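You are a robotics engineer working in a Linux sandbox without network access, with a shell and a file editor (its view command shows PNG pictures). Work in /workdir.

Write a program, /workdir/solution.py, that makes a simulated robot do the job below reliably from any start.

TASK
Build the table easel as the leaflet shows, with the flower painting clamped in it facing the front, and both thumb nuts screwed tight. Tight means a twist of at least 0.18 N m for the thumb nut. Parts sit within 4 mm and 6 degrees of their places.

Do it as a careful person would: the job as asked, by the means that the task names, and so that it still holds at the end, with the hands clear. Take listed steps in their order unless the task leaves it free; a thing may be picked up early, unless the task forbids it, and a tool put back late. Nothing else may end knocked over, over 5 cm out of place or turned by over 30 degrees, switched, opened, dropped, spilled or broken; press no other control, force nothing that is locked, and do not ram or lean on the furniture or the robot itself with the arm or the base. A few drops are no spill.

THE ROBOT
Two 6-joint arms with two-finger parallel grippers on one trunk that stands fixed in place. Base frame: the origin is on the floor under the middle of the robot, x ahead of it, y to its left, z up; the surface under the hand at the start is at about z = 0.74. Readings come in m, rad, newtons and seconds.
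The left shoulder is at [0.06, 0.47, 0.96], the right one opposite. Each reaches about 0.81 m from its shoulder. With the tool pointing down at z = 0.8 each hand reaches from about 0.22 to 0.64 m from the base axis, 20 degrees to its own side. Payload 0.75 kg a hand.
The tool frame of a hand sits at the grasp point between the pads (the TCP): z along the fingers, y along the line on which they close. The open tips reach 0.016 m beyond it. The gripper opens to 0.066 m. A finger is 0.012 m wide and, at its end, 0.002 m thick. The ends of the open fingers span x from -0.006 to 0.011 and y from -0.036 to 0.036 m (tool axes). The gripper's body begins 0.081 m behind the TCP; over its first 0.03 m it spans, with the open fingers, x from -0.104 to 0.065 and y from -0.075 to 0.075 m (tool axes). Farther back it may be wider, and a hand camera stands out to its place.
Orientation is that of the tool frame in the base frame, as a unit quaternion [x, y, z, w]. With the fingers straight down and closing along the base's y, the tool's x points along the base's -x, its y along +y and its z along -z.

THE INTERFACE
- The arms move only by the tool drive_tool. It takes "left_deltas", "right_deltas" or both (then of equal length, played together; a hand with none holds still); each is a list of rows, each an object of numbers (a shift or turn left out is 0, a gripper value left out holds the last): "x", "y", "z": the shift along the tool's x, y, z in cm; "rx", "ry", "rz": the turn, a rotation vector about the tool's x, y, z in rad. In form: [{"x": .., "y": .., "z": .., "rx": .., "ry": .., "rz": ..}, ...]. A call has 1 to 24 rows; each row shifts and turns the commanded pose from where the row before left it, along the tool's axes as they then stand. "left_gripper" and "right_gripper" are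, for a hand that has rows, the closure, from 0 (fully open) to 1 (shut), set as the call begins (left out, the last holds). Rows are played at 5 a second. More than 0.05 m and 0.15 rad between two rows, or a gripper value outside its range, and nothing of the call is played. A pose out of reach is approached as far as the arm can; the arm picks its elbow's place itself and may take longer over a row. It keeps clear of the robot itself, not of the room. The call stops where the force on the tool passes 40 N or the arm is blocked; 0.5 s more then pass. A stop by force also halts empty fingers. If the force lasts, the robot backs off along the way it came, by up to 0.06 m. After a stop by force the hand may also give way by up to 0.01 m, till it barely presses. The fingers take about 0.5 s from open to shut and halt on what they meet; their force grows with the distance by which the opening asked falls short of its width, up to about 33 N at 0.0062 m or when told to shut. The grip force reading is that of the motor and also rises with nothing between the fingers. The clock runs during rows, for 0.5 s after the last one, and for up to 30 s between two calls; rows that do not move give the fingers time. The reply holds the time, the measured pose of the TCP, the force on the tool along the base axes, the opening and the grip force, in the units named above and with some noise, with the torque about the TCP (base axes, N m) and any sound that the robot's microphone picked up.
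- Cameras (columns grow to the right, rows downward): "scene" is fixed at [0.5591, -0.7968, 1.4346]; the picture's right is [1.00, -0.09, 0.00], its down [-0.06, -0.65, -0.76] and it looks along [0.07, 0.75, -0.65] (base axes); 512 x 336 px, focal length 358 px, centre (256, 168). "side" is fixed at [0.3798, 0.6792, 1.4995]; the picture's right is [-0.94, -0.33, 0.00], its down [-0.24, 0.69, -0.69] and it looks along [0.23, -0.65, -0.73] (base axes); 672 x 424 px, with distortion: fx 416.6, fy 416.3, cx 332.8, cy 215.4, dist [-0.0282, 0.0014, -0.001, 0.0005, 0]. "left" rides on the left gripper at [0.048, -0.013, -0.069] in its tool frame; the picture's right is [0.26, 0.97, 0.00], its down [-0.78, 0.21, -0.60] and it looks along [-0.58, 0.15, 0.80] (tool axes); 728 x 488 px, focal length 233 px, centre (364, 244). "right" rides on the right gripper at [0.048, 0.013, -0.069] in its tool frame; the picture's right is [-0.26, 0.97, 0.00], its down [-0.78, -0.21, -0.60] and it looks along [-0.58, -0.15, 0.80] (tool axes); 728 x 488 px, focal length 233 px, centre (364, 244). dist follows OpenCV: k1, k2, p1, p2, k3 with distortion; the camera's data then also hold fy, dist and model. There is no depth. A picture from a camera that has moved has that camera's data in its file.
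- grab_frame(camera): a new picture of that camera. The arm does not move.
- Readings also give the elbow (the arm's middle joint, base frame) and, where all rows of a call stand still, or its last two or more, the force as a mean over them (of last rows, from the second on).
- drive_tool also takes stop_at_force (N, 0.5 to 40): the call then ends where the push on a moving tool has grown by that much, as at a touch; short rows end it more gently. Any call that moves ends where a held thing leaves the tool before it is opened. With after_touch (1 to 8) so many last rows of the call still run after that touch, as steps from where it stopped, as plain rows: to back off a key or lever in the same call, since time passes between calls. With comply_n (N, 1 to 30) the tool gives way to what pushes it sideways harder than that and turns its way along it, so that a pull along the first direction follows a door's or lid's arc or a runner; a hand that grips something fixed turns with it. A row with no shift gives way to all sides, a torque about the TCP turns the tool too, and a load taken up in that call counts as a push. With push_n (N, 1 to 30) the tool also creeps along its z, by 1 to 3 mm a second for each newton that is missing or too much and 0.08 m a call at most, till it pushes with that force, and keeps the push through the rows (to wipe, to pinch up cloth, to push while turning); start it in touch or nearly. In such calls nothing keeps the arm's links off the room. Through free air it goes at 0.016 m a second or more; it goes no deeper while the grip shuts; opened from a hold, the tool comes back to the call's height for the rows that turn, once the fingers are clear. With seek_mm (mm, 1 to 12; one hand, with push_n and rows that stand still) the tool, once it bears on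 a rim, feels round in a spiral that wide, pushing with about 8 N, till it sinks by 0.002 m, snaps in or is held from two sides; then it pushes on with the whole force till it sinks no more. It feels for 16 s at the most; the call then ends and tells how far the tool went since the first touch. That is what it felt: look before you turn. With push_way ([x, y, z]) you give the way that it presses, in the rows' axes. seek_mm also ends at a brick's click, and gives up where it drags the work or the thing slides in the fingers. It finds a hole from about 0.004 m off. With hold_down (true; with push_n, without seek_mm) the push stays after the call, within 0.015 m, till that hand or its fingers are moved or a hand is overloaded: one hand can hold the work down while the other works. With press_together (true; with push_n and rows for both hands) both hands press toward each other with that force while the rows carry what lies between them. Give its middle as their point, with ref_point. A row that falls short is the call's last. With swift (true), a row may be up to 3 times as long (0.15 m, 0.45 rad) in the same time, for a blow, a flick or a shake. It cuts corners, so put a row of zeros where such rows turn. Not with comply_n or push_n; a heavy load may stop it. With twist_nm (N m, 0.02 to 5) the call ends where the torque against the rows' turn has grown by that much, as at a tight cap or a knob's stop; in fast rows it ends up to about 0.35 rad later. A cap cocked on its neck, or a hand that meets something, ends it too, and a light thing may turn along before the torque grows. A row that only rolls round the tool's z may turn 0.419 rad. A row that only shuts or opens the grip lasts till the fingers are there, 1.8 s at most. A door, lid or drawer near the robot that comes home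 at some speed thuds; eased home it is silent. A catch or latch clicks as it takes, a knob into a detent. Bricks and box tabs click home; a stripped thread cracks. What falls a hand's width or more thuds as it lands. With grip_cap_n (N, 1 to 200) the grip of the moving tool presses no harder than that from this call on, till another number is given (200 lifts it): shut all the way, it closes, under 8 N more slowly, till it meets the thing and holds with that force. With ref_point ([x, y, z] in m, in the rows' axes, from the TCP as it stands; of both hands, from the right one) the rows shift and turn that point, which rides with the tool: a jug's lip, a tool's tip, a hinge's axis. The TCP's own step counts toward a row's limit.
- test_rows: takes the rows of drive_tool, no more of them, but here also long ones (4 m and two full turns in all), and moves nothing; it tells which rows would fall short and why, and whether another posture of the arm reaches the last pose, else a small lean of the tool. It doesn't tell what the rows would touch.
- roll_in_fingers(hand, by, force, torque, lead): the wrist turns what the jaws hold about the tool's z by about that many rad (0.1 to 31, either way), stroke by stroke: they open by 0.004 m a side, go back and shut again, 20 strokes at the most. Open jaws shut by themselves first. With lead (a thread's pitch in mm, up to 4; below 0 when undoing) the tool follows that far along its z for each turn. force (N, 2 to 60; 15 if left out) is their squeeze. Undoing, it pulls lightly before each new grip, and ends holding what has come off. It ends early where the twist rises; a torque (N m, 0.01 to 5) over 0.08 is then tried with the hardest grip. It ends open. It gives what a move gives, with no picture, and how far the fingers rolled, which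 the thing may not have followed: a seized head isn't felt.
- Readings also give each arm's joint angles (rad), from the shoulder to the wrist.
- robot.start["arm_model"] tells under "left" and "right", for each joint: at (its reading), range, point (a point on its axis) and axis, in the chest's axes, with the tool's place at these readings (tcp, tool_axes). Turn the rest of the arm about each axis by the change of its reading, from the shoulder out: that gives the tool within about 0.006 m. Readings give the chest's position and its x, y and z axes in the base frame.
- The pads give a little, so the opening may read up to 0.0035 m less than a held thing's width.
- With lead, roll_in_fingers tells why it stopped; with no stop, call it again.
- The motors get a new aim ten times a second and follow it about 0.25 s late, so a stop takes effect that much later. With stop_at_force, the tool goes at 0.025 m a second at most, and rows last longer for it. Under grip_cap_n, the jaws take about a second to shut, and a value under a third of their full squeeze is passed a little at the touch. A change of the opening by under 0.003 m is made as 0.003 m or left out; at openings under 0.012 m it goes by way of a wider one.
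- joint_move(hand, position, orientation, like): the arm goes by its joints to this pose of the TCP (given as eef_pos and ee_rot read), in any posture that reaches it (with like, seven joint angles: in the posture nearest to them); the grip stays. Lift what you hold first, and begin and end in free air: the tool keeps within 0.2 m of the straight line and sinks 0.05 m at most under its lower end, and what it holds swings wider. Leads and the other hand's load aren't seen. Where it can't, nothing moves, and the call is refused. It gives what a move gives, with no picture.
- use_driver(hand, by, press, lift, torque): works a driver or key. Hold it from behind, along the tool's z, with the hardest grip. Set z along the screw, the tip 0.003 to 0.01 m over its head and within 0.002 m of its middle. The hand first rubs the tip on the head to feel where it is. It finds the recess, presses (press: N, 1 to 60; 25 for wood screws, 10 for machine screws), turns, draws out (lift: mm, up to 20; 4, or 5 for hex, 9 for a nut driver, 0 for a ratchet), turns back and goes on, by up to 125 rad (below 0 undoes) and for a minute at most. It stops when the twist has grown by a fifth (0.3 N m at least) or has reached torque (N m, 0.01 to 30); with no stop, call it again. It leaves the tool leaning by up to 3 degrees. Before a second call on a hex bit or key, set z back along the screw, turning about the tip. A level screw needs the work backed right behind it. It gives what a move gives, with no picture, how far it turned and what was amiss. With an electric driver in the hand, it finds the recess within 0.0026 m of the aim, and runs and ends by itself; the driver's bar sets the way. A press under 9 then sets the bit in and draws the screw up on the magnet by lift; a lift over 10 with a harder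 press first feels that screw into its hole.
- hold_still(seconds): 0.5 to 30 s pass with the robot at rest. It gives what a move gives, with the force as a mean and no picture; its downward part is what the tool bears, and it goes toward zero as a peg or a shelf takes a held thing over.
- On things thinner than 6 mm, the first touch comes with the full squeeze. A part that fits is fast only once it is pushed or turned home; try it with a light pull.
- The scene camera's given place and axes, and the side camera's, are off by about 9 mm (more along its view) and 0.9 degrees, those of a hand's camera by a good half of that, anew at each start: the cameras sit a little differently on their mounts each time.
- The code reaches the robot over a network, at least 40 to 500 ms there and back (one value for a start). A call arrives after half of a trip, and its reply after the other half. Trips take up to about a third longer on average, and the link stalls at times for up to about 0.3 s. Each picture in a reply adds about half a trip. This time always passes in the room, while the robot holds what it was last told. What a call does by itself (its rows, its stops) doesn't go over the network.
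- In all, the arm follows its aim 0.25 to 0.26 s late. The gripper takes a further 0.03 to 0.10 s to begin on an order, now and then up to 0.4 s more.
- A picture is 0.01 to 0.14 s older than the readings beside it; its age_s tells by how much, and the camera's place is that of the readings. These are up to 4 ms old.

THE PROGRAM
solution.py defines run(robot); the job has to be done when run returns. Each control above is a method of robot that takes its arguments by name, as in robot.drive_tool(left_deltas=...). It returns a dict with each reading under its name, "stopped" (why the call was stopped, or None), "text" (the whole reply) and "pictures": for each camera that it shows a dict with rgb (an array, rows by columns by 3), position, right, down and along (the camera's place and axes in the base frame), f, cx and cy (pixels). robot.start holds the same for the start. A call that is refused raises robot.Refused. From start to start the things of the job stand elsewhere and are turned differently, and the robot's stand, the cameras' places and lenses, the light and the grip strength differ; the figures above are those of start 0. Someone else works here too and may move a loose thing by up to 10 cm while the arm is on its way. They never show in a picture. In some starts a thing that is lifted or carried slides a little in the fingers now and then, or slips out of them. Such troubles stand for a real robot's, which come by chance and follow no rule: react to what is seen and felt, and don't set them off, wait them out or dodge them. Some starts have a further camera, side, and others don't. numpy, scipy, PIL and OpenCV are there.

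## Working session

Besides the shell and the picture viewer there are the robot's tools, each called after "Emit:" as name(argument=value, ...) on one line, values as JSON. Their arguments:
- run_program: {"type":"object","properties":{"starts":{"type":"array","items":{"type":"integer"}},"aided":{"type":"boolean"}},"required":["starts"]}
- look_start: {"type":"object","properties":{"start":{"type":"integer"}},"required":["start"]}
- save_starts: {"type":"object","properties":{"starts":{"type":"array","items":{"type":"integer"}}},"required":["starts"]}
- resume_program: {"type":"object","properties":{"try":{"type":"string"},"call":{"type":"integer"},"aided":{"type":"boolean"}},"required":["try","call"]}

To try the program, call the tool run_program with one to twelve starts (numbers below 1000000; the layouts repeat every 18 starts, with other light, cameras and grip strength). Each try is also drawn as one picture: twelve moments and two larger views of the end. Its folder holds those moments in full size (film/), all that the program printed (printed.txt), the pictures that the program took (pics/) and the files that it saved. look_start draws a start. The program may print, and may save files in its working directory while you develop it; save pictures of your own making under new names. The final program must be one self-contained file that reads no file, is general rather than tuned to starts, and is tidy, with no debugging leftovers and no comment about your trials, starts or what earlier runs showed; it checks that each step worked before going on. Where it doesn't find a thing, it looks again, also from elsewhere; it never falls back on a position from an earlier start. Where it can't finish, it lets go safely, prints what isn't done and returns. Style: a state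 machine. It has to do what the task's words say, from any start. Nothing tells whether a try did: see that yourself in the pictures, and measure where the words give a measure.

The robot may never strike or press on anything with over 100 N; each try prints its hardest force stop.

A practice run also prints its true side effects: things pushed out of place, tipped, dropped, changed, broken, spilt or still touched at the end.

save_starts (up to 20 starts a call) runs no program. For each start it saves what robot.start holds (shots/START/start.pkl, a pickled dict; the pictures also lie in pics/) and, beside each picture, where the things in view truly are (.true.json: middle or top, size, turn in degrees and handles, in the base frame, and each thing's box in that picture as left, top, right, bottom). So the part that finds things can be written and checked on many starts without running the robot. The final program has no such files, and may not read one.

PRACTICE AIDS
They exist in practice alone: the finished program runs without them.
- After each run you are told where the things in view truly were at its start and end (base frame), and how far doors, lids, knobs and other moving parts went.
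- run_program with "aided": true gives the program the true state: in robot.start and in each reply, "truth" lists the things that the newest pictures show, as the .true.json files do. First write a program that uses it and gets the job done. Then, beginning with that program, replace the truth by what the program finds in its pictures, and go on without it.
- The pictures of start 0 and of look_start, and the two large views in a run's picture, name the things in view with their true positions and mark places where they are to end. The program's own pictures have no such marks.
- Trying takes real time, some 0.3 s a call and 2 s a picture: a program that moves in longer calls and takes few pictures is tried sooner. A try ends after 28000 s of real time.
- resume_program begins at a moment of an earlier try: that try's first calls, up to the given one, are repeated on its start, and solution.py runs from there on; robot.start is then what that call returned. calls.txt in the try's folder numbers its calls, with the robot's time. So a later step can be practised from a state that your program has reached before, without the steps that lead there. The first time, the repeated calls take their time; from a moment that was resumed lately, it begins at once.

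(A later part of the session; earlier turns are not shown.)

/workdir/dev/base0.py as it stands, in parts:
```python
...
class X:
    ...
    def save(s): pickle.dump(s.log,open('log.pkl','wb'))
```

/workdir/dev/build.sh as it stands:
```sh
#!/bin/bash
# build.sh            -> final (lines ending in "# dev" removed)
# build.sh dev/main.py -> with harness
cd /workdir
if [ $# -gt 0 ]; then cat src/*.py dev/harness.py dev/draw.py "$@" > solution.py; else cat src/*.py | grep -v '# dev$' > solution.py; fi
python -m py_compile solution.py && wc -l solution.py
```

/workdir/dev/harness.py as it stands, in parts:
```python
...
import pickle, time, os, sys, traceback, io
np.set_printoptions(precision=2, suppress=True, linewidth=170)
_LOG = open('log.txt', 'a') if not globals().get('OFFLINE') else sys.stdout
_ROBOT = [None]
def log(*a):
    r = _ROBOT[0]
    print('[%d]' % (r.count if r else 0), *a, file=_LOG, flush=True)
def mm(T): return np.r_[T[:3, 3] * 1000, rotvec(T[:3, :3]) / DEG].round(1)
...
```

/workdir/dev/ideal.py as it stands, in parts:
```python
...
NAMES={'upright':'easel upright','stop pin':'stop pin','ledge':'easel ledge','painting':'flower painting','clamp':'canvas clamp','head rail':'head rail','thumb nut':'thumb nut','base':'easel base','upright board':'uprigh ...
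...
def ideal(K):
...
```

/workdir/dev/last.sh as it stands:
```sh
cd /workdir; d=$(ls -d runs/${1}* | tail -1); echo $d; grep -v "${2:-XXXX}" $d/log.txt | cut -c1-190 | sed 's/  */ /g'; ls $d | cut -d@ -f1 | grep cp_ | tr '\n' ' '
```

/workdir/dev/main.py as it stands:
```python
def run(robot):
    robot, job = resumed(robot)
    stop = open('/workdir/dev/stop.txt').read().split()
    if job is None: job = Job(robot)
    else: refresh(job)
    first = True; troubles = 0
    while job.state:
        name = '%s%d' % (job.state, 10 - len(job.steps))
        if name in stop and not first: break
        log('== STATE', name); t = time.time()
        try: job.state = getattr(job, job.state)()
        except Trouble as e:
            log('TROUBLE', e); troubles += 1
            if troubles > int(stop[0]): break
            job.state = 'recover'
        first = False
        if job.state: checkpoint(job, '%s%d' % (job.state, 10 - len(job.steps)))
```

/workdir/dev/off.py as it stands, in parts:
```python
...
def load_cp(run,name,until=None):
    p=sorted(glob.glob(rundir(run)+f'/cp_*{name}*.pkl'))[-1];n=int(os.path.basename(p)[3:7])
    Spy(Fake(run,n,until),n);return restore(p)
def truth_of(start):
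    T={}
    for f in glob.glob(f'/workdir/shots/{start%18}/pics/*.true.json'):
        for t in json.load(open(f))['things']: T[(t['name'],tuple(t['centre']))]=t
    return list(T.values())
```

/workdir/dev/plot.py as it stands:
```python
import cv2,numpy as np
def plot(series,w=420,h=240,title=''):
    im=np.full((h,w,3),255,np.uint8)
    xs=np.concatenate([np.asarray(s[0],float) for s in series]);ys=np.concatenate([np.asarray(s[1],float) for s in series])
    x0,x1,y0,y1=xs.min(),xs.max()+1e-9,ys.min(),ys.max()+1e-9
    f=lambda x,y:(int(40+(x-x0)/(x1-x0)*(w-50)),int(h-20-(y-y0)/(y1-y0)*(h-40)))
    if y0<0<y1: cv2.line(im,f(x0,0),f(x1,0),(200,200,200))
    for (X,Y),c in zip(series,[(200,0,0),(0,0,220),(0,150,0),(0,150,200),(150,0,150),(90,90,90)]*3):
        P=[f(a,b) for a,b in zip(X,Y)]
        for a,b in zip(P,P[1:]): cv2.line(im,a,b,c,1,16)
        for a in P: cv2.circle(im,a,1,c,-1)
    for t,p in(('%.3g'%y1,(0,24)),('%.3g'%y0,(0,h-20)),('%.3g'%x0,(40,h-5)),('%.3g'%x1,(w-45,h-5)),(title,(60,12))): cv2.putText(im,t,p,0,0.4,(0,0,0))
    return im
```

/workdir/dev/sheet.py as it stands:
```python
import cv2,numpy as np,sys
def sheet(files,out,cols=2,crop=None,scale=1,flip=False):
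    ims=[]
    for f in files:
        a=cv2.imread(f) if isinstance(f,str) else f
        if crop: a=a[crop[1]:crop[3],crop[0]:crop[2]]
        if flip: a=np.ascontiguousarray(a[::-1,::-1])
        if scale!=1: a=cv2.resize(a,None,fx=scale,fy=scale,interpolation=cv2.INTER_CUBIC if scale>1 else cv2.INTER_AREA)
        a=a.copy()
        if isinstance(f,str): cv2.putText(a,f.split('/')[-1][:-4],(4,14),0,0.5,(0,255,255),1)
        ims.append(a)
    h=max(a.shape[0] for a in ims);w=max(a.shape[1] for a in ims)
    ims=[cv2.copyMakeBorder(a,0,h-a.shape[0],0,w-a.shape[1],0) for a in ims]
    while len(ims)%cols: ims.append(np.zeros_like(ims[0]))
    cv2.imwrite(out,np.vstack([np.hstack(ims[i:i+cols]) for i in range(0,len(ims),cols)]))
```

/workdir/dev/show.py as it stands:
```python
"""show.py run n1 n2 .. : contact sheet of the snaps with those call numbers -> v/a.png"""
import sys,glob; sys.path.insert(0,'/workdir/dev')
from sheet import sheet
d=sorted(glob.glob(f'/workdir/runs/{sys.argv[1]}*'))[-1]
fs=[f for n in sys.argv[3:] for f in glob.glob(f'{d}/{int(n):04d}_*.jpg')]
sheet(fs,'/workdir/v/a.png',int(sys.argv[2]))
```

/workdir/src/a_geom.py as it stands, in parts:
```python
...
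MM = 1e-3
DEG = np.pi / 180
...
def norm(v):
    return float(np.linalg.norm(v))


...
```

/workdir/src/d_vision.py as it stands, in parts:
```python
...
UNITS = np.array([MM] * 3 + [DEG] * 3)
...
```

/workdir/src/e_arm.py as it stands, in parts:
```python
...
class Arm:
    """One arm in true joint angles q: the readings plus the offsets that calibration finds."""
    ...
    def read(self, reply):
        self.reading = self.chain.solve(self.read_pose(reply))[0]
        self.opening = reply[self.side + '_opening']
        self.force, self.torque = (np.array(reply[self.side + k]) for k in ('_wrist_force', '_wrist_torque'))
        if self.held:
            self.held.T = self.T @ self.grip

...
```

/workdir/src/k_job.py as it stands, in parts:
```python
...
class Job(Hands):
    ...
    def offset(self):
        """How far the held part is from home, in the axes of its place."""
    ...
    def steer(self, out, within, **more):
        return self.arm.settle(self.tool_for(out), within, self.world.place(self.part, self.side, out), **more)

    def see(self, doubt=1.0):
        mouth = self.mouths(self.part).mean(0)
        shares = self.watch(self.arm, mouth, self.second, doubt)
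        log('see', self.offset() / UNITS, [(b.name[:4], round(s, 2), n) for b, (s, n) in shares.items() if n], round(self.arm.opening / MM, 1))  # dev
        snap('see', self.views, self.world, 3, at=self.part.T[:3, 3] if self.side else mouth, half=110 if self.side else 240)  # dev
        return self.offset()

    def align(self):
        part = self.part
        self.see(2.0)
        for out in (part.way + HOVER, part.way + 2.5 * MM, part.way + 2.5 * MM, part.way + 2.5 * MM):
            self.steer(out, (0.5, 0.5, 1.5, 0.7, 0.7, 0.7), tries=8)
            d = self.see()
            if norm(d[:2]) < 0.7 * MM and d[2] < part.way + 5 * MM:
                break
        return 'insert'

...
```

View /workdir/v/a.png

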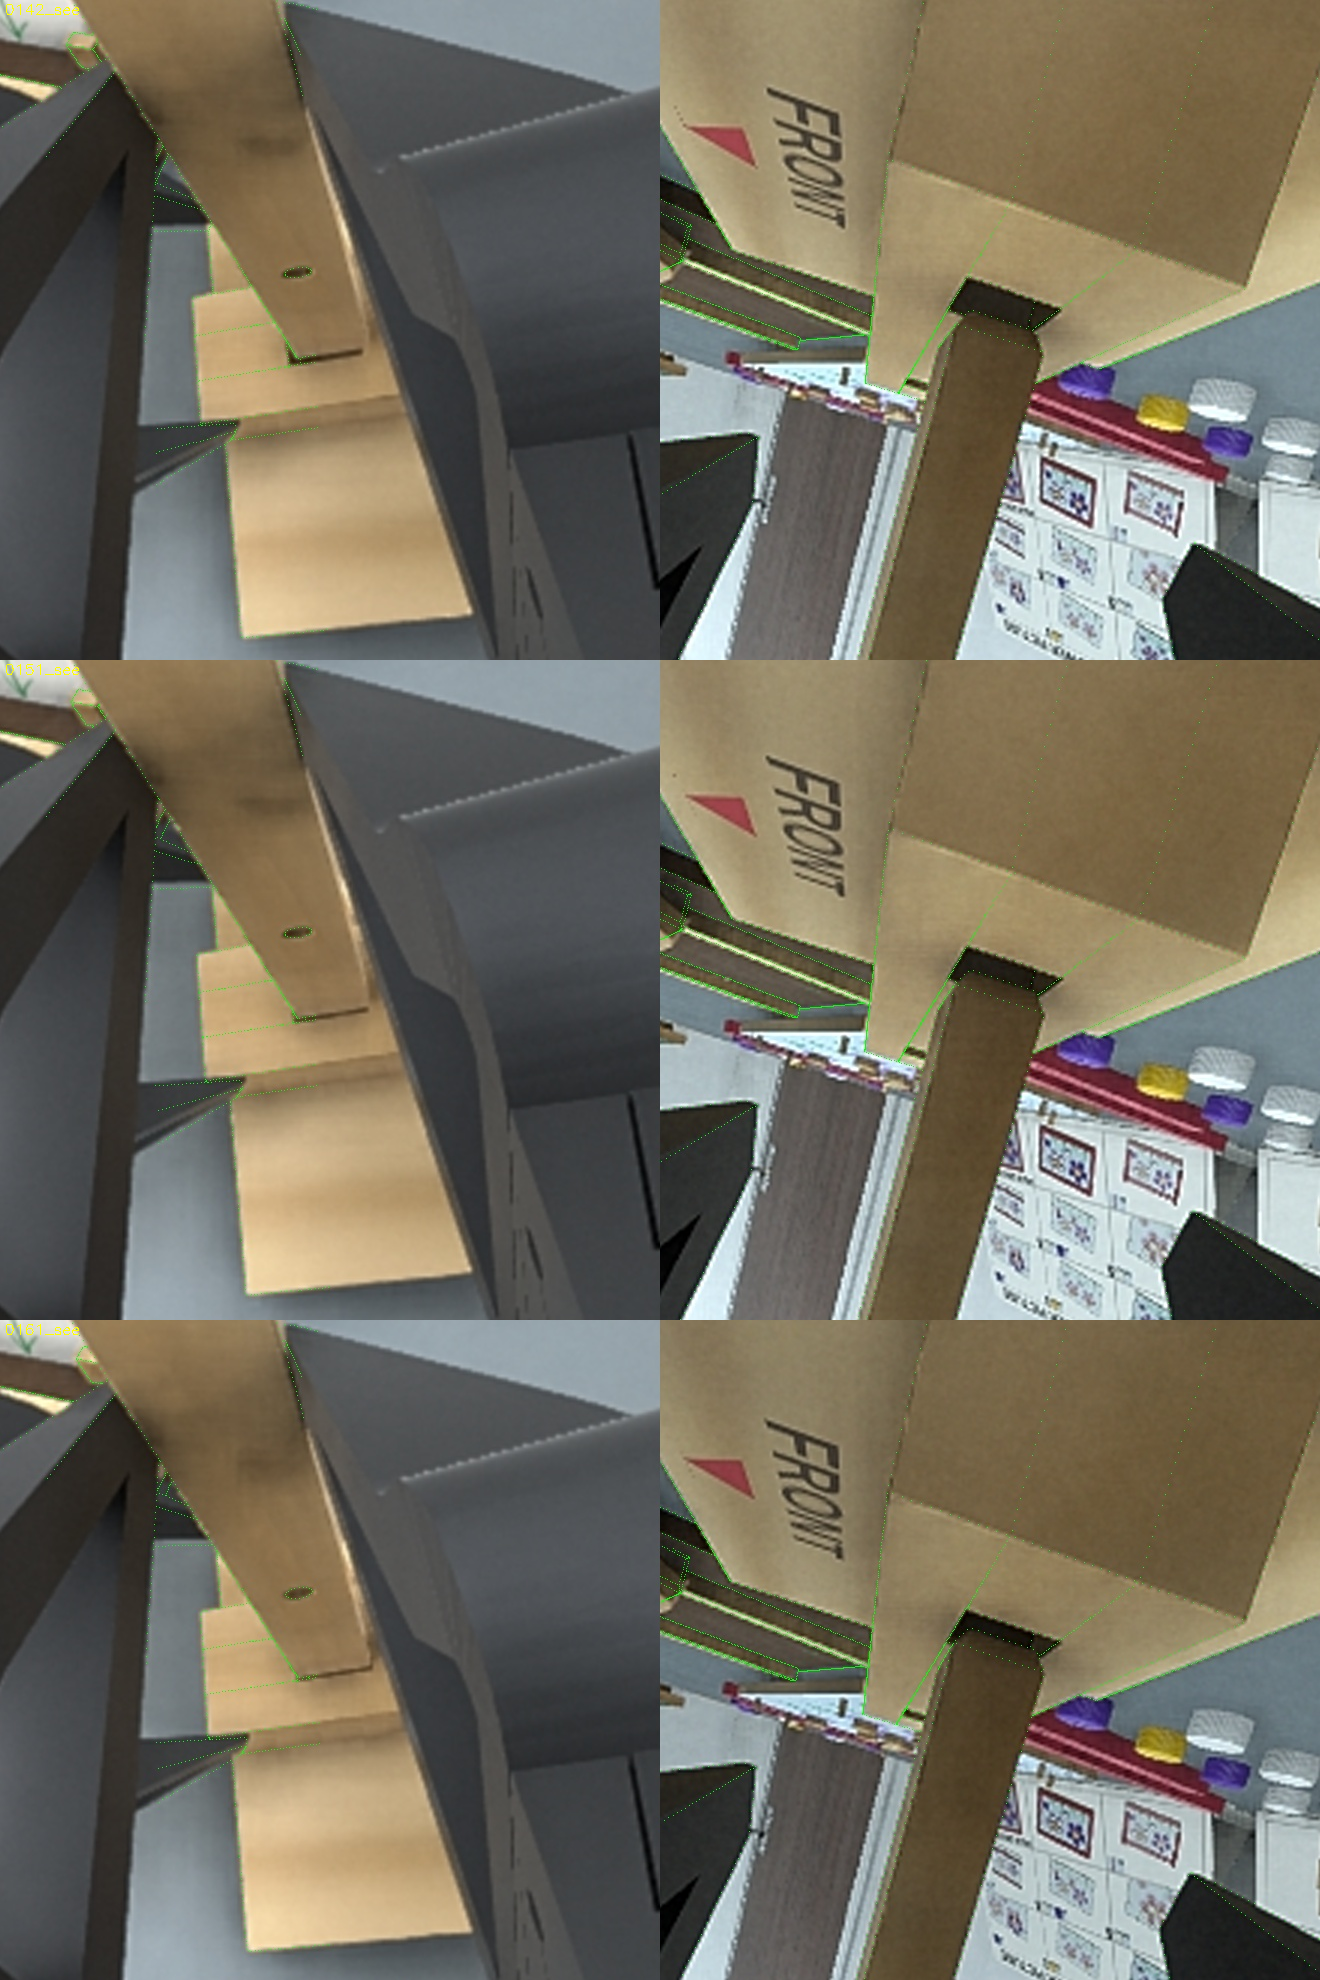

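```bash
cd /workdir && cat dev/rd.py; cat > /tmp/a.py <<'E'
exec(open('/workdir/dev/off.py').read())
E=load_cp('022_start0','align0',162)
a=E.arm
of=Arm.follow
def f(s,path,free=True,**k):
    q0=s.q; r=of(s,path,free,**k)
    print(_ROBOT[0].count,'want',((path[-1]-q0)/DEG).round(2),'got',((s.q-q0)/DEG).round(2),'off',(E.offset()/UNITS).round(1)); return r
Arm.follow=f
def snap(*a,**k): pass
try: E.align()
except Done as e: print(e)
E
python /tmp/a.py | sed 's/  */ /g' | cut -c1-150
```

```text
"""rd.py run side from to : readings"""
exec(open('/workdir/dev/off.py').read())
R=replies(glob.glob(f'/workdir/runs/{sys.argv[1]}*')[-1].split('/')[-1]); s=sys.argv[2]
for n in range(int(sys.argv[3]),int(sys.argv[4])+1):
    if n in R and 'time_s' in R[n][2]:
        r=R[n][2]; print(n,R[n][0],len(R[n][1].get(s+'_deltas',[])),r['time_s'],r[s+'_eef_pos'],'open',r[s+'_opening'],r[s+'_grip_force'],'F',r[s+'_wrist_force'],'M',r[s+'_wrist_torque'],r['stopped'] or '',[k for k in r if not k.startswith(('left','right','chest')) and k not in('text','stopped','pictures','time_s','arm_model')])
[123] see [ 1.9 -2.06 42.73 -0.45 -0.13 -3.1 ] [('base', np.float64(0.89), 264), ('upri', np.float64(0.53), 345)] 21.1
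124 want [-0.78 -1.12 3.35 -3.02 -4.14 2.65] got [-0.9 -0.73 3.04 -2.64 -3.98 2.73] off [-1. -0.9 32.2 0.2 0.6 -0.4]
125 want [ 0. -0.25 0. -0.32 -0.22 0. ] got [ 0.04 0.05 -0.14 -0.46 -0.2 0.09] off [ 0.1 0.3 33.4 0.1 0.3 -0.1]
126 want [ 0. -0.26 0. 0.38 0. -0.64] got [-0. -0.22 0.07 0.15 0.08 -0.38] off [ 0.1 -0.5 35.4 -0.1 0.2 -0.1]
127 want [0. 0. 0. 0. 0. 0.21] got [-0.02 -0.03 -0.01 0.73 -0.12 -0.27] off [-1.1 0.6 34.6 0.3 0.6 -0.1]
128 want [ 0. 0. 0. -0.65 0. 0.25] got [ 0.01 0.01 0.02 -0.37 0.02 0.31] off [-0.6 0.6 34.9 0.3 0.4 -0.1]
129 want [ 0. 0. 0. -0.36 0. 0. ] got [ 0.01 -0.03 -0.16 0.01 0.23 -0.51] off [ 0.2 -0.9 36.5 -0.2 0.3 -0.1]
130 want [0. 0. 0. 0. 0. 0.39] got [-0.03 -0.04 0.09 -0.01 -0.18 0.25] off [ 0. -0.1 36.3 0.1 0.3 -0.1]
[132] see [-0.59 -1.52 35.82 0.04 0.09 -0.12] [('base', np.float64(0.91), 256), ('upri', np.float64(0.6), 338)] 20.8
133 want [ 0. 0.39 0. -0.93 -0.33 1. ] got [ 0.02 0.29 -0.48 -0.52 -0.2 0.39] off [ 1.7 0.6 36.8 0.2 -0.3 0.1]
134 want [ 0. 0.26 0. 0.59 0. -0.53] got [ 0.01 0. -0.02 0.55 -0.31 -0.65] off [ 0.7 1.7 35.9 0.1 -0. 0.5]
135 want [0. 0.28 0. 0. 0.28 0. ] got [-0. 0.14 -0.03 0.11 0.07 -0.24] off [ 0.3 0.8 34.2 -0.1 0.1 0.4]
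136 want [0. 0.14 0. 0. 0.29 0.36] got [ 0.02 0.11 0.14 -0.56 0.48 1.12] off [ 0.4 -0.4 32.8 0.2 0. -0.2]
137 want [0. 0. 0. 0.2 0. 0. ] got [ 0.01 0.02 -0.07 0.45 0.09 -0.44] off [-0.1 -0.7 32.4 0.1 0.2 -0.3]
138 want [ 0. 0. 0. 0. -0.15 0. ] got [-0.01 -0. -0.08 0.25 -0.27 -0.22] off [-0.2 0.6 32.6 0.2 0.3 -0. ]
139 want [ 0. 0. 0. 0. 0. -0.3] got [ 0.04 0.02 0. -0.6 -0.13 0.2 ] off [ 0.6 1. 33.3 -0. -0. 0.3]
140 want [0. 0. 0. 0.37 0.35 0. ] got [-0.02 -0.01 -0.01 0.18 0.67 -0.2 ] off [ 0.7 -2.3 33.4 -0.3 0. -0.4]
[142] see [ 0.13 -3.33 32.89 -0.38 -0.2 -0.28] [('base', np.float64(0.91), 261), ('upri', np.float64(0.6), 335)] 20.8
143 want [ 0. 0. 0. 0. -0.57 0.35] got [ 0.06 0.31 -0.79 -0.17 -0.7 -0.08] off [ 2.8 2. 35.2 -0.1 -0.6 0.5]
144 want [ 0. 0. 0. 1.71 0.44 -1.26] got [ 0.01 0.02 0.13 1.83 0.71 -1.5 ] off [-0.8 -1.8 31.1 -0.4 0.3 -0.2]
145 want [ 0. 0. 0. -0.55 -0.28 0.69] got [-0.01 -0.05 0.1 -0.71 -0.26 0.36] off [ 0. -1.3 32.1 -0.5 0. 0.1]
146 want [0. 0. 0. 0. 0. 0.61] got [ 0. 0.01 -0.01 -0.54 -0.18 1.14] off [ 0.9 1.1 32.8 0.2 -0.2 0.1]
147 want [ 0. 0. 0. 0.48 0. -0.85] got [-0.03 -0.02 0.04 0.05 -0.23 -0.75] off [ 0.7 0.3 32.6 -0.4 -0.1 0.5]
148 want [0. 0. 0. 0.45 0.22 0. ] got [ 0.03 0.03 -0.17 0.45 0.12 -0.07] off [ 0.6 1. 32.8 -0.1 -0. 0.3]
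149 want [0. 0. 0. 0.34 0.34 0. ] got [-0.02 -0.03 0.09 0.02 0.27 0.24] off [ 0.4 -0.1 32.5 0. 0. -0.1]
[151] see [-0.4 -1.68 32.02 -0.06 -0.18 0. ] [('base', np.float64(0.92), 256), ('upri', np.float64(0.6), 339)] 20.8
152 want [ 0. 0. 0. -0.29 -0.27 0.43] got [ 0.01 0.32 -0.37 -0.57 -0.53 1.07] off [ 1.2 2.8 31.7 0.7 -0.4 0.3]
153 want [ 0. -0.2 0. 1.14 0.36 -1.54] got [ 0.05 -0.07 -0.1 1.55 0.29 -2.09] off [-0.9 0.5 30.9 -0. 0.1 0.3]
154 want [ 0. 0. 0. -0.53 0. 0.19] got [-0.03 -0.01 0.05 -0.4 -0.02 0.33] off [-0.3 0.1 31.3 -0.1 -0. 0.3]
155 want [ 0. -0.1 0. 0. 0. -0.11] got [ 0.03 -0.02 -0. -0.21 -0.2 -0.22] off [-0.1 0.7 31.8 -0.3 -0.1 0.7]
156 want [0. 0. 0. 0. 0.42 0.6 ] got [-0.03 -0.02 -0.07 -0.16 -0.06 0.8 ] off [ 0.6 2.3 32.8 0.3 -0.3 0.5]
157 want [ 0. 0. 0. 0.49 0.43 -0.52] got [ 0.05 0.01 0.06 0.6 0.82 -0.42] off [-0.6 -1.1 31.5 0.1 -0. -0.3]
158 want [ 0. 0. 0. -0.39 -0.37 0. ] got [ 0. 0.01 -0.1 -0.71 -0.01 -0.28] off [ 1.1 -2.4 33.3 -0.7 -0.4 0.1]
159 want [ 0. 0. 0. 0.56 -0.34 0. ] got [ 0.02 0.01 -0.05 0.78 -0.53 -0.29] off [-0.4 0.9 32. -0.1 -0. 0.4]
[161] see [-0.5 -0.63 31.65 -0.17 -0.44 0.79] [('base', np.float64(0.91), 255), ('upri', np.float64(0.6), 338)] 20.8
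```

```bash
cd /workdir && python - <<'E'
import re
p='src/k_job.py'; s=open(p).read()
s=s.replace("self.steer(out, (0.5, 0.5, 1.5, 0.7, 0.7, 0.7), tries=8)","self.steer(out, (0.7, 0.7, 1.5, 1, 1, 1), tries=16)")
s=s.replace("[(b.name[:4], round(s, 2), n) for b, (s, n) in shares.items() if n]","' '.join('%s%d/%d' % (b.name[:2], 100 * s, n) for b, (s, n) in shares.items() if n)")
s=s.replace("if norm(d[:2]) < 0.7 * MM and","if norm(d[:2]) < 0.9 * MM and")
open(p,'w').write(s)
p='dev/harness.py'; s=open(p).read()
s=s.replace("precision=2","precision=1")
s=s.replace("""    print('[%d]' % (r.count if r else 0), *a, file=_LOG, flush=True)""","""    a = [round(float(x), 2) if isinstance(x, (float, np.floating)) else x for x in a]
    print('[%d]' % (r.count if r else 0), *a, file=_LOG, flush=True)""")
open(p,'w').write(s)
E
echo "2 choose3" > dev/stop.txt; dev/build.sh dev/main.py
```

```text
1684 solution.py
```

Emit:
resume_program(try="022_start0", call=194)

```text
start 0: the program crashed; ended at 452 s after 0 calls; force stops 1, the hardest at 40 N; side effects: none; picture: runs/023_start0/film.png
truly, at the start (base frame, m): easel upright middle [0.557, -0.282, 0.763], turned -180.0 degrees; stop pin middle [0.454, -0.152, 0.765], turned 72.0 degrees; easel upright middle [0.621, -0.281, 0.763], turned -180.0 degrees; stop pin middle [0.51, -0.133, 0.757], turned 164.0 degrees; easel ledge middle [0.478, 0.291, 0.761], turned -93.0 degrees; flower painting middle [0.674, 0.28, 0.808], turned -93.0 degrees; canvas clamp middle [0.559, 0.286, 0.757], turned -93.0 degrees; head rail middle [0.625, 0.283, 0.755], turned -93.0 degrees; thumb nut middle [0.487, -0.307, 0.756], turned 90.0 degrees; thumb nut middle [0.507, -0.417, 0.756], turned 84.0 degrees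; upright board middle [0.549, -0.281, 0.754], turned -90.0 degrees; easel base middle [0.594, -0.005, 0.765], turned -90.0 degrees
truly, at the end (base frame, m): easel upright middle [0.712, -0.309, 0.762], turned 30.0 degrees; stop pin middle [0.454, -0.152, 0.765], turned 72.0 degrees; easel upright middle [0.62, -0.281, 0.763], turned -180.0 degrees; stop pin middle [0.51, -0.133, 0.757], turned 164.0 degrees; easel ledge middle [0.478, 0.291, 0.761], turned -93.0 degrees; flower painting middle [0.674, 0.28, 0.808], turned -93.0 degrees; canvas clamp middle [0.559, 0.286, 0.757], turned -93.0 degrees; head rail middle [0.625, 0.283, 0.755], turned -93.0 degrees; thumb nut middle [0.487, -0.307, 0.756], turned 90.0 degrees; thumb nut middle [0.507, -0.417, 0.756], turned 84.0 degrees; rail board middle [0.57, 0.286, 0.754], turned -93.0 degrees; upright board middle [0.549, -0.281, 0.754], turned -90.0 degrees
Traceback (most recent call last):
  File "solution.py", line 1669, in run
    robot, job = resumed(robot)
                 ~~~~~~~^^^^^^^
  File "solution.py", line 1624, in resumed
    assert d[f] < 40, ('no checkpoint for this moment', f, d[f])
           ^^^^^^^^^
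AssertionError: ('no checkpoint for this moment', '/workdir/runs/022_start0/cp_0194_choose1@4489_3843_3841_10427_3784_-3910_10413.pkl', 801)
```

Emit:
run_program(starts=[1,2,4])

```text
start 1: the program crashed; ended at 176 s after 59 calls; force stops 0; side effects: none; picture: runs/024_start1/film.png
truly, at the start (base frame, m): easel upright middle [0.556, -0.3, 0.763], turned -176.0 degrees; stop pin middle [0.501, -0.166, 0.765], turned -100.0 degrees; easel upright middle [0.619, -0.296, 0.763], turned -176.0 degrees; stop pin middle [0.458, -0.159, 0.757], turned 137.0 degrees; easel ledge middle [0.47, 0.279, 0.761], turned -88.0 degrees; flower painting middle [0.666, 0.285, 0.808], turned -88.0 degrees; canvas clamp middle [0.551, 0.281, 0.757], turned -88.0 degrees; head rail middle [0.617, 0.283, 0.755], turned -88.0 degrees; thumb nut middle [0.494, -0.31, 0.756], turned -108.0 degrees; thumb nut middle [0.498, -0.427, 0.756], turned 2.0 degrees; upright board middle [0.548, -0.3, 0.754], turned -86.0 degrees; easel base middle [0.594, -0.005, 0.765], turned -90.0 degrees; violet bottle cap middle [0.731, -0.134, 0.746], turned -21.0 degrees
truly, at the end (base frame, m): easel upright middle [0.556, -0.3, 0.763], turned -176.0 degrees; stop pin middle [0.501, -0.166, 0.765], turned -100.0 degrees; easel upright middle [0.619, -0.296, 0.763], turned -176.0 degrees; stop pin middle [0.458, -0.159, 0.757], turned 137.0 degrees; easel ledge middle [0.47, 0.279, 0.761], turned -88.0 degrees; flower painting middle [0.666, 0.285, 0.808], turned -88.0 degrees; canvas clamp middle [0.551, 0.281, 0.757], turned -88.0 degrees; head rail middle [0.617, 0.283, 0.755], turned -88.0 degrees; thumb nut middle [0.494, -0.31, 0.756], turned -108.0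 degrees; thumb nut middle [0.498, -0.427, 0.756], turned 2.0 degrees; upright board middle [0.548, -0.3, 0.754], turned -86.0 degrees; rail board middle [0.561, 0.282, 0.754], turned -88.0 degrees
Traceback (most recent call last):
  File "solution.py", line 1678, in run
    try: job.state = getattr(job, job.state)()
                     ~~~~~~~~~~~~~~~~~~~~~~~^^
  File "solution.py", line 1395, in survey
    part.T = world.boards[1].T @ IN_HOLDER
             ~~~~~~~~~~~~~~~~~~^~~~~~~~~~~
ValueError: matmul: Input operand 0 does not have enough dimensions (has 0, gufunc core with signature (n?,k),(k,m?)->(n?,m?) requires 1)

start 2: the program ran to its end; ended at 734 s after 371 calls; force stops 0; side effects: easel pin2 on the floor; picture: runs/024_start2/film.png
truly, at the start (base frame, m): easel upright middle [0.551, -0.224, 0.763], turned 176.0 degrees; stop pin middle [0.433, -0.296, 0.757], turned -103.0 degrees; easel upright middle [0.615, -0.228, 0.763], turned 176.0 degrees; stop pin middle [0.44, -0.35, 0.765], turned 61.0 degrees; easel ledge middle [0.487, 0.348, 0.761], turned -94.0 degrees; flower painting middle [0.682, 0.336, 0.808], turned -94.0 degrees; canvas clamp middle [0.568, 0.343, 0.757], turned -94.0 degrees; head rail middle [0.634, 0.339, 0.755], turned -94.0 degrees; thumb nut middle [0.463, -0.251, 0.756], turned -36.0 degrees; thumb nut middle [0.475, -0.312, 0.756], turned 86.0 degrees; rail board middle [0.578, 0.342, 0.754], turned -94.0 degrees; upright board middle [0.543, -0.223, 0.754], turned -94.0 degrees; easel base middle [0.594, 0.045, 0.765], turned -90.0 degrees
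truly, at the end (base frame, m): easel upright middle [0.576, 0.125, 0.875], turned -80.0 degrees; stop pin middle [0.433, -0.296, 0.757], turned -103.0 degrees; easel upright middle [0.597, 0.007, 0.875], turned -80.0 degrees; stop pin middle [0.279, 0.684, 0.007], turned 145.0 degrees; easel ledge middle [0.487, 0.348, 0.761], turned -94.0 degrees; flower painting middle [0.682, 0.336, 0.808], turned -94.0 degrees; canvas clamp middle [0.568, 0.343, 0.757], turned -94.0 degrees; head rail middle [0.634, 0.339, 0.755], turned -94.0 degrees; thumb nut middle [0.463, -0.251, 0.756], turned -36.0 degrees; thumb nut middle [0.475, -0.312, 0.756], turned 86.0 degrees; rail board middle [0.578, 0.342, 0.754], turned -94.0 degrees; upright board middle [0.543, -0.223, 0.754], turned -94.0 degrees

start 4: the program ran to its end; ended at 696 s after 376 calls; force stops 0; side effects: none; picture: runs/024_start4/film.png
truly, at the start (base frame, m): easel upright middle [0.507, -0.223, 0.763], turned -177.0 degrees; stop pin middle [0.397, -0.106, 0.765], turned 139.0 degrees; easel upright middle [0.571, -0.22, 0.763], turned -177.0 degrees; stop pin middle [0.466, -0.168, 0.765], turned 30.0 degrees; easel ledge middle [0.412, 0.295, 0.761], turned -93.0 degrees; flower painting middle [0.608, 0.284, 0.808], turned -93.0 degrees; canvas clamp middle [0.493, 0.291, 0.757], turned -93.0 degrees; head rail middle [0.559, 0.287, 0.755], turned -93.0 degrees; thumb nut middle [0.419, -0.237, 0.756], turned -135.0 degrees; thumb nut middle [0.409, -0.378, 0.754], turned 119.0 degrees; upright board middle [0.499, -0.223, 0.754], turned -87.0 degrees; easel base middle [0.544, 0.045, 0.765], turned -90.0 degrees; rail board middle [0.503, 0.29, 0.754], turned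 -93.0 degrees
truly, at the end (base frame, m): easel upright middle [0.514, 0.117, 0.875], turned -76.0 degrees; stop pin middle [0.397, -0.106, 0.765], turned 139.0 degrees; easel upright middle [0.543, 0.001, 0.875], turned -76.0 degrees; stop pin middle [0.484, 0.11, 0.778], turned -177.0 degrees; easel ledge middle [0.412, 0.295, 0.761], turned -93.0 degrees; flower painting middle [0.608, 0.285, 0.808], turned -93.0 degrees; canvas clamp middle [0.493, 0.291, 0.757], turned -93.0 degrees; head rail middle [0.559, 0.287, 0.755], turned -93.0 degrees; thumb nut middle [0.419, -0.237, 0.756], turned -135.0 degrees; thumb nut middle [0.409, -0.378, 0.754], turned 119.0 degrees; rail board middle [0.504, 0.29, 0.754], turned -93.0 degrees; upright board middle [0.499, -0.223, 0.754], turned -87.0 degrees; cork ring middle [0.709, 0.355, 0.744], turned 90.0 degrees
```

```bash
cd /workdir && dev/last.sh 024_start4 '  in' | sed -n '15,200p' | grep -v STATE | cut -c1-150; dev/last.sh 024_start4 | grep '  *in ' | tail -12
```

```text
[62] drag left 0.2 [ 0. 42.7 46.7 90.7 90.7 -52.4] [517.1 34.9 740. 0. 0. 23.7]
[66] reach base 0.76 [ 0.6 -1.8 0.6] [ 1. -0. 1.7 -0.2 -0.3 -0.1]
[69] reach base 0.75 [ 0.4 0.2 -0. ] [ 0.2 1.5 -0.3 0.6 -0.3 0.3]
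[73] at grasp [-0. 0.5 0.1 0.2 0.5 0.1]
[74] shut 39.6 33.0
[75] dragged [534.7 43.2 740.6 -0.4 -0.3 17.3]
[76] dragged [527.5 43.2 740.7 -0.2 -0.2 22.7]
[77] dragged [526.3 43. 740.6 -0.1 -0.2 23.7]
[78] dragged [525.5 43. 740.8 -0.4 -0.3 24.2]
[79] dragged [525.4 43. 741. -0.6 -0.5 24.7]
[80] dragged [525. 42.8 741.1 -0.8 -0.4 25.1]
[85] base 0.87 [521.7 44.5 739.5 -0.4 -0.2 23.6] [-32.2 -0.3 -0.5]
[87] plan upright right 0.2 [ 0. 0. 130.] [ 0.1 -1. -0.1 -1. -0.1 -0. 0. 0.1 -1. ]
[90] reach upright 0.98 [ 0.8 -0.5 0. ] [-0.1 -1.1 -0.3 0.1 0. -0.4]
[92] reach upright 0.98 [-0.2 0. -0.4] [-0.7 -0.6 -0.3 -0. 0.2 0.1]
[93] at grasp [ 0.6 -0.4 -0.1 0.1 -0.1 -0.2]
[94] shut 20.8 32.8
[96] hold 0.98 172 [-0.7 -0.3 -0.3 -0.8 0.1 0. ]
[97] carry 0.0 1 [ 63. 52.7 63.9 -110.5 41.2 -58.1]
[106] see [-0.8 2.1 45.1 0.1 -0.1 2.2] ba72/270 up84/348 20.8
[110] see [ 0.8 -0.1 34.5 -0.1 -0. 0.5] ba69/270 up80/350 20.8
[120] see [-0. -0.6 27.3 -0.6 0.4 -0.3] ba70/267 up86/336 20.8
[132] see [ 0.1 -0.7 19. -0.3 0.8 0.2] ba71/271 up87/336 20.8
[135] see [ 0. -0.8 15.9 -0.1 0.3 0.1] ba70/274 up84/333 20.8
[157] see [-0.2 -0.8 2.6 -0.4 1.1 0.2] ba70/276 up77/330 21.0
[162] released 0.83 [-0.2 -0.6 2.6 0.4 0.1 1.7]
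[166] plan upright right 0.2 [ 0. 0. 130.] [ 0.1 -0.7 -0.7 -1. -0.1 -0. -0. 0.7 -0.7]
[170] reach upright 0.98 [ 0.7 -0.6 -0.5] [ 0.1 -0.5 -0.7 0.5 0.2 -0.3]
[172] reach upright 0.98 [0.2 0.2 0.1] [-1.2 0.1 0.1 0.3 0.3 -0.1]
[174] at grasp [ 0.1 -0.2 -1. -0. -0.2 -0.1]
[175] shut 20.8 32.8
[177] hold 0.84 162 [ 0.4 0.3 -1.4 -0.4 0.2 0.2]
[178] carry 0.0 1 [ 49.5 40.4 62.8 -30.4 39.3 -136.6]
[182] see [-2.2 -4.8 41.9 0.4 0. -1.5] ba85/44 up88/57 up92/124 20.8
[199] see [ 0.6 -2. 36.6 0.2 -0.3 -0.1] ba83/46 up87/59 up88/124 20.8
[216] see [ 1.4 0.8 33.1 0.1 1. 0.1] ba78/49 up81/45 up88/122 20.8
[233] see [ 0.2 -0.2 32.8 0.5 0.5 -0. ] ba82/48 up84/49 up87/122 20.8
[240] see [ 0.3 -2.8 24.3 -0.8 1.1 -0.1] ba84/47 up83/45 up88/124 20.8
[243] see [ 0.3 -3.4 18.8 -1. 1.4 0.6] ba75/51 up85/44 up93/114 20.8
[245] see [ 0.6 -3. 14.3 -0.7 1.1 -0.4] ba80/48 up93/45 up91/118 20.8
[253] see [ 0.4 -2.9 -0.6 -0.1 0.4 0.1] ba67/95 up94/52 up94/118 20.8
[258] released 0.88 [ 1.6 -2.5 -0.6 1. -0.3 0.4]
[261] plan stop pin right 1.3 [ 0. 0. 27.] [-1. 0. 0.1 0. 1. 0. -0.1 0. -1. ]
[265] reach stop pin 0.67 [-0.9 0.1 1.7] [-3.3 -0.2 3.4 -0.2 -0.9 -0.3]
[267] reach stop pin 0.73 [-0.1 -0.1 -0.5] [ 0.6 -0.3 0.4 -0.2 -0.2 -0.1]
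[268] at grasp [ 0.4 -0.4 -0.7 0. 0.2 0. ]
[269] shut 11.6 32.9
[271] hold 0.33 42 [ 2.1 1.6 2.7 2.9 -10. -0.2]
[272] carry 0.6 17 [ 64.3 52.9 78.4 -119.1 38.5 147.1]
[281] see [-3. 7.5 36.1 2.7 10.2 0.7] ba83/400 up76/257 up32/49 st62/71 11.6
[299] see [-0.6 -0.2 24.5 -0.3 0.3 0.2] ba79/400 up67/269 up30/53 st70/89 11.6
[317] see [-0.2 -0.4 19.8 -0.4 0.4 0.3] ba79/400 up68/270 up44/56 st61/90 11.6
[331] see [-3.2 2.5 18.5 2.1 0.9 0.3] ba78/375 up17/291 up32/49 st61/89 11.6
[349] see [-3.9 7.1 6.7 0.1 0.9 0.7] ba31/353 up6/262 up9/58 st62/58 11.6
[351] see [-3.9 6. 8.2 0.2 1.7 0.7] ba32/356 up1/263 up59/63 st55/71 11.6
[367] see [-2.1 8.6 1. -0.3 0.6 0.4] ba24/344 up3/263 up49/76 st60/58 11.6
[372] released 0.0 [-3.5 8.2 1.4 -0.3 0.5 0.4]
cp_0062_draw_base0 cp_0087_choose0 cp_0087_take0 cp_0097_carry0 cp_0104_align0 cp_0111_insert0 cp_0158_release0 cp_0166_choose1 cp_0166_take1 cp_0178_
[354] in [-1.2 7.1 5.5 0.6 0. -0.1] [ 0.8 5.2 -3. ]
[355] in [-2.2 7.4 4.4 0.6 0.4 0.3] [-1.8 -1.9 1.2]
[356] in [-2. 7.1 4.5 0.6 0.4 0.2] [-0.9 0.6 -1.5]
[357] in [-1.6 8.7 2.7 0.9 0.2 -0.3] [-5.4 -4.4 2.3]
[358] in [-2.1 8.3 2.9 0.8 0.2 -0.1] [ 0.5 4.4 -2.2]
[359] in [-2.1 8.3 2.4 0.8 0.4 0.1] [-5.8 -5.5 2.5]
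[360] in [-0.8 7.8 2.7 0.8 0.1 0.2] [-1.2 2.5 -2.4]
[361] in [-0. 9.3 1.5 0.9 0.1 0.2] [-4.2 -3.4 0.9]
[362] in [-0.4 8.2 1.7 0.7 0. -0.2] [ 0.3 0.8 -1.1]
[363] in [-0.5 8.6 1.1 0.5 0. 0.1] [-4.9 -3.7 1.5]
[364] in [-1.1 9.3 1.2 1. 0.3 0.1] [-0.7 2.6 -1.7]
[365] in [-0.7 9.2 -1.2 0.4 0.1 0.3] [-3.2 -2.3 1.9]
```

```bash
cd /workdir && dev/last.sh 024_start4 | grep '  *in ' | awk -F'[][]' '$2>317 && $2<350' ; python dev/show.py 024_start4 2 271 281 317 331; python - <<'E'
from PIL import Image
im=Image.open('/workdir/v/a.png'); print(im.size); im.resize((im.width*2//3,im.height*2//3)).save('/workdir/v/a.png')
E
```

```text
[319] in [-0.6 -0.3 18.1 -0.2 0.1 0.1] [-2.3 -2.8 0.4]
[320] in [-1.4 1.2 17.6 0. 0.2 0.2] [-4.5 -5.4 2.9]
[321] in [-1.2 2.3 16.6 0.2 0.2 -0. ] [-4.5 -4.8 1.5]
[322] in [-1.2 2.4 16.4 0.2 0.2 -0. ] [-2.9 -3.4 1.1]
[323] in [-1.2 3.1 16. 0.5 0.3 0.2] [-3.9 -5.6 1.1]
[324] in [-1.2 3. 15.9 0. 0.2 -0.2] [-3.1 -1.9 0. ]
[325] in [-2.8 4.6 15.4 0.5 0.3 0.5] [-3.4 -3.7 1. ]
[326] in [-0.6 3.5 15.4 0.4 0.1 0.1] [ 0.9 3.1 -2.1]
[327] in [-1.7 3.4 14.6 0.3 0. 0.3] [-3.4 -1.8 0.8]
[328] in [-1.8 3.4 14.8 0.2 0.2 0.2] [-1. -0.6 -1.8]
[329] in [-2.1 4. 14.4 0.4 0.2 -0. ] [-4.3 -5.4 1.6]
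[332] in [-2. 2.1 18.6 0.2 0.1 0.3] [-3. -4.9 1.3]
[333] in [-2.8 3.2 18.1 0.3 0.1 0.4] [-3.2 -3.8 -0.1]
[334] in [-3.1 3. 18.1 0.3 0.2 0. ] [-0.6 0.8 -1.8]
[335] in [-1.9 3.8 17.1 0.2 0.4 0.2] [-2.7 -1.8 -1.1]
[336] in [-0.6 3.9 17. 0.2 0.1 -0. ] [-0.4 2.2 -2.1]
[337] in [-1.5 5.9 15.4 0.4 0.1 0.4] [-4.1 -2.5 0.3]
[338] in [-0.8 4.9 15.3 0.6 0.1 0. ] [-0.3 2.2 -2.5]
[339] in [-0.6 5.2 13.8 0.3 0.1 0.2] [-3.3 -1.9 -1.1]
[340] in [-0.4 6.3 12.7 0.5 0.1 0. ] [-2.4 -0.6 1.6]
[341] in [-0.6 6.6 12.6 0.5 0.1 -0.2] [-3.8 -3.2 1. ]
[342] in [-1.1 7.6 10.8 0.9 0.2 0.2] [-4.2 -4.3 0.5]
[343] in [-1.2 7.1 10.6 0.7 0.4 -0.1] [-4.5 -3. 1.2]
[344] in [-1. 7.6 8.9 0.5 -0. 0.1] [-3.1 -3.2 1.3]
[345] in [-1.6 7.4 8.8 0.8 0.2 -0. ] [ 0.9 4.6 -1.8]
[346] in [-1.3 7.1 8.5 0.7 0.3 0.1] [-4.4 -5.5 1.2]
[347] in [-2. 8.7 5.4 0.7 0.2 0.2] [-3.9 -3.8 1.7]
(2640, 1320)
```

View /workdir/v/a.png

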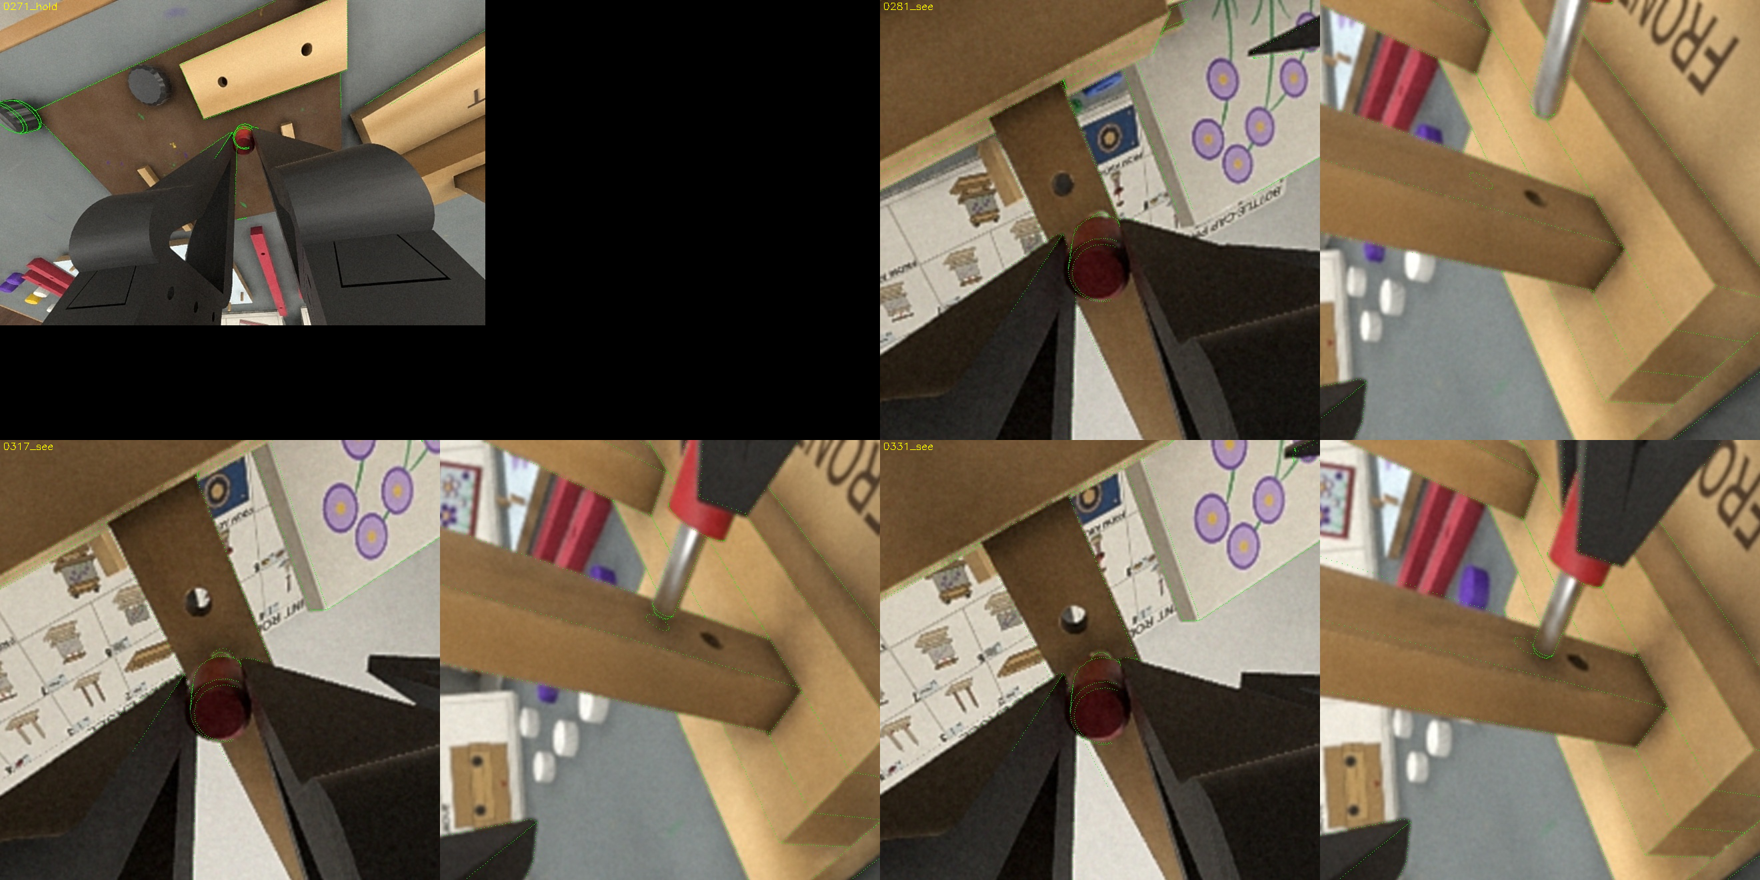

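```bash
cd /workdir && cat > /tmp/a.py <<'E'
exec(open('/workdir/dev/off.py').read())
exec(open('/workdir/dev/ideal.py').read())
from collections import defaultdict
S=defaultdict(lambda: defaultdict(list))
for K in range(18):
    for t in truth_of(K):
        if t['name'] in NAMES.values(): S[t['name']][tuple(np.round(np.array(t['size'])*1000).astype(int).tolist())].append(K)
for n,d in S.items(): print(n,{k:sorted(set(v)) if len(set(v))<10 else 'most' for k,v in d.items()})
print([t for t in truth_of(4) if 'upright' in t['name'] or 'paint' in t['name']][:3])
E
python /tmp/a.py | cut -c1-900
```

```text
easel upright {(22, 14, 255): 'most'}
stop pin {(13, 13, 34): 'most'}
easel ledge {(210, 51, 26): 'most'}
flower painting {(170, 15, 120): 'most'}
canvas clamp {(166, 51, 18): 'most'}
head rail {(166, 22, 14): 'most'}
thumb nut {(29, 29, 17): 'most'}
upright board {(280, 200, 28): 'most'}
easel base {(200, 140, 51): 'most'}
rail board {(230, 244, 28): 'most'}
[{'name': 'easel upright', 'centre': [0.507, -0.223, 0.763], 'size': [0.022, 0.014, 0.255], 'yaw': -177.0, 'tilt': 90, 'foot_top_z': [0.756, 0.77], 'box': [42, 178, 209, 207]}, {'name': 'easel upright', 'centre': [0.571, -0.22, 0.763], 'size': [0.022, 0.014, 0.255], 'yaw': -177.0, 'tilt': 90, 'foot_top_z': [0.756, 0.77], 'box': [81, 212, 123, 218]}, {'name': 'flower painting', 'centre': [0.608, 0.284, 0.808], 'size': [0.17, 0.015, 0.12], 'yaw': -93.0, 'tilt': 0, 'foot_top_z': [0.748, 0.868], 'box': [365, 266, 449, 330]}]
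```

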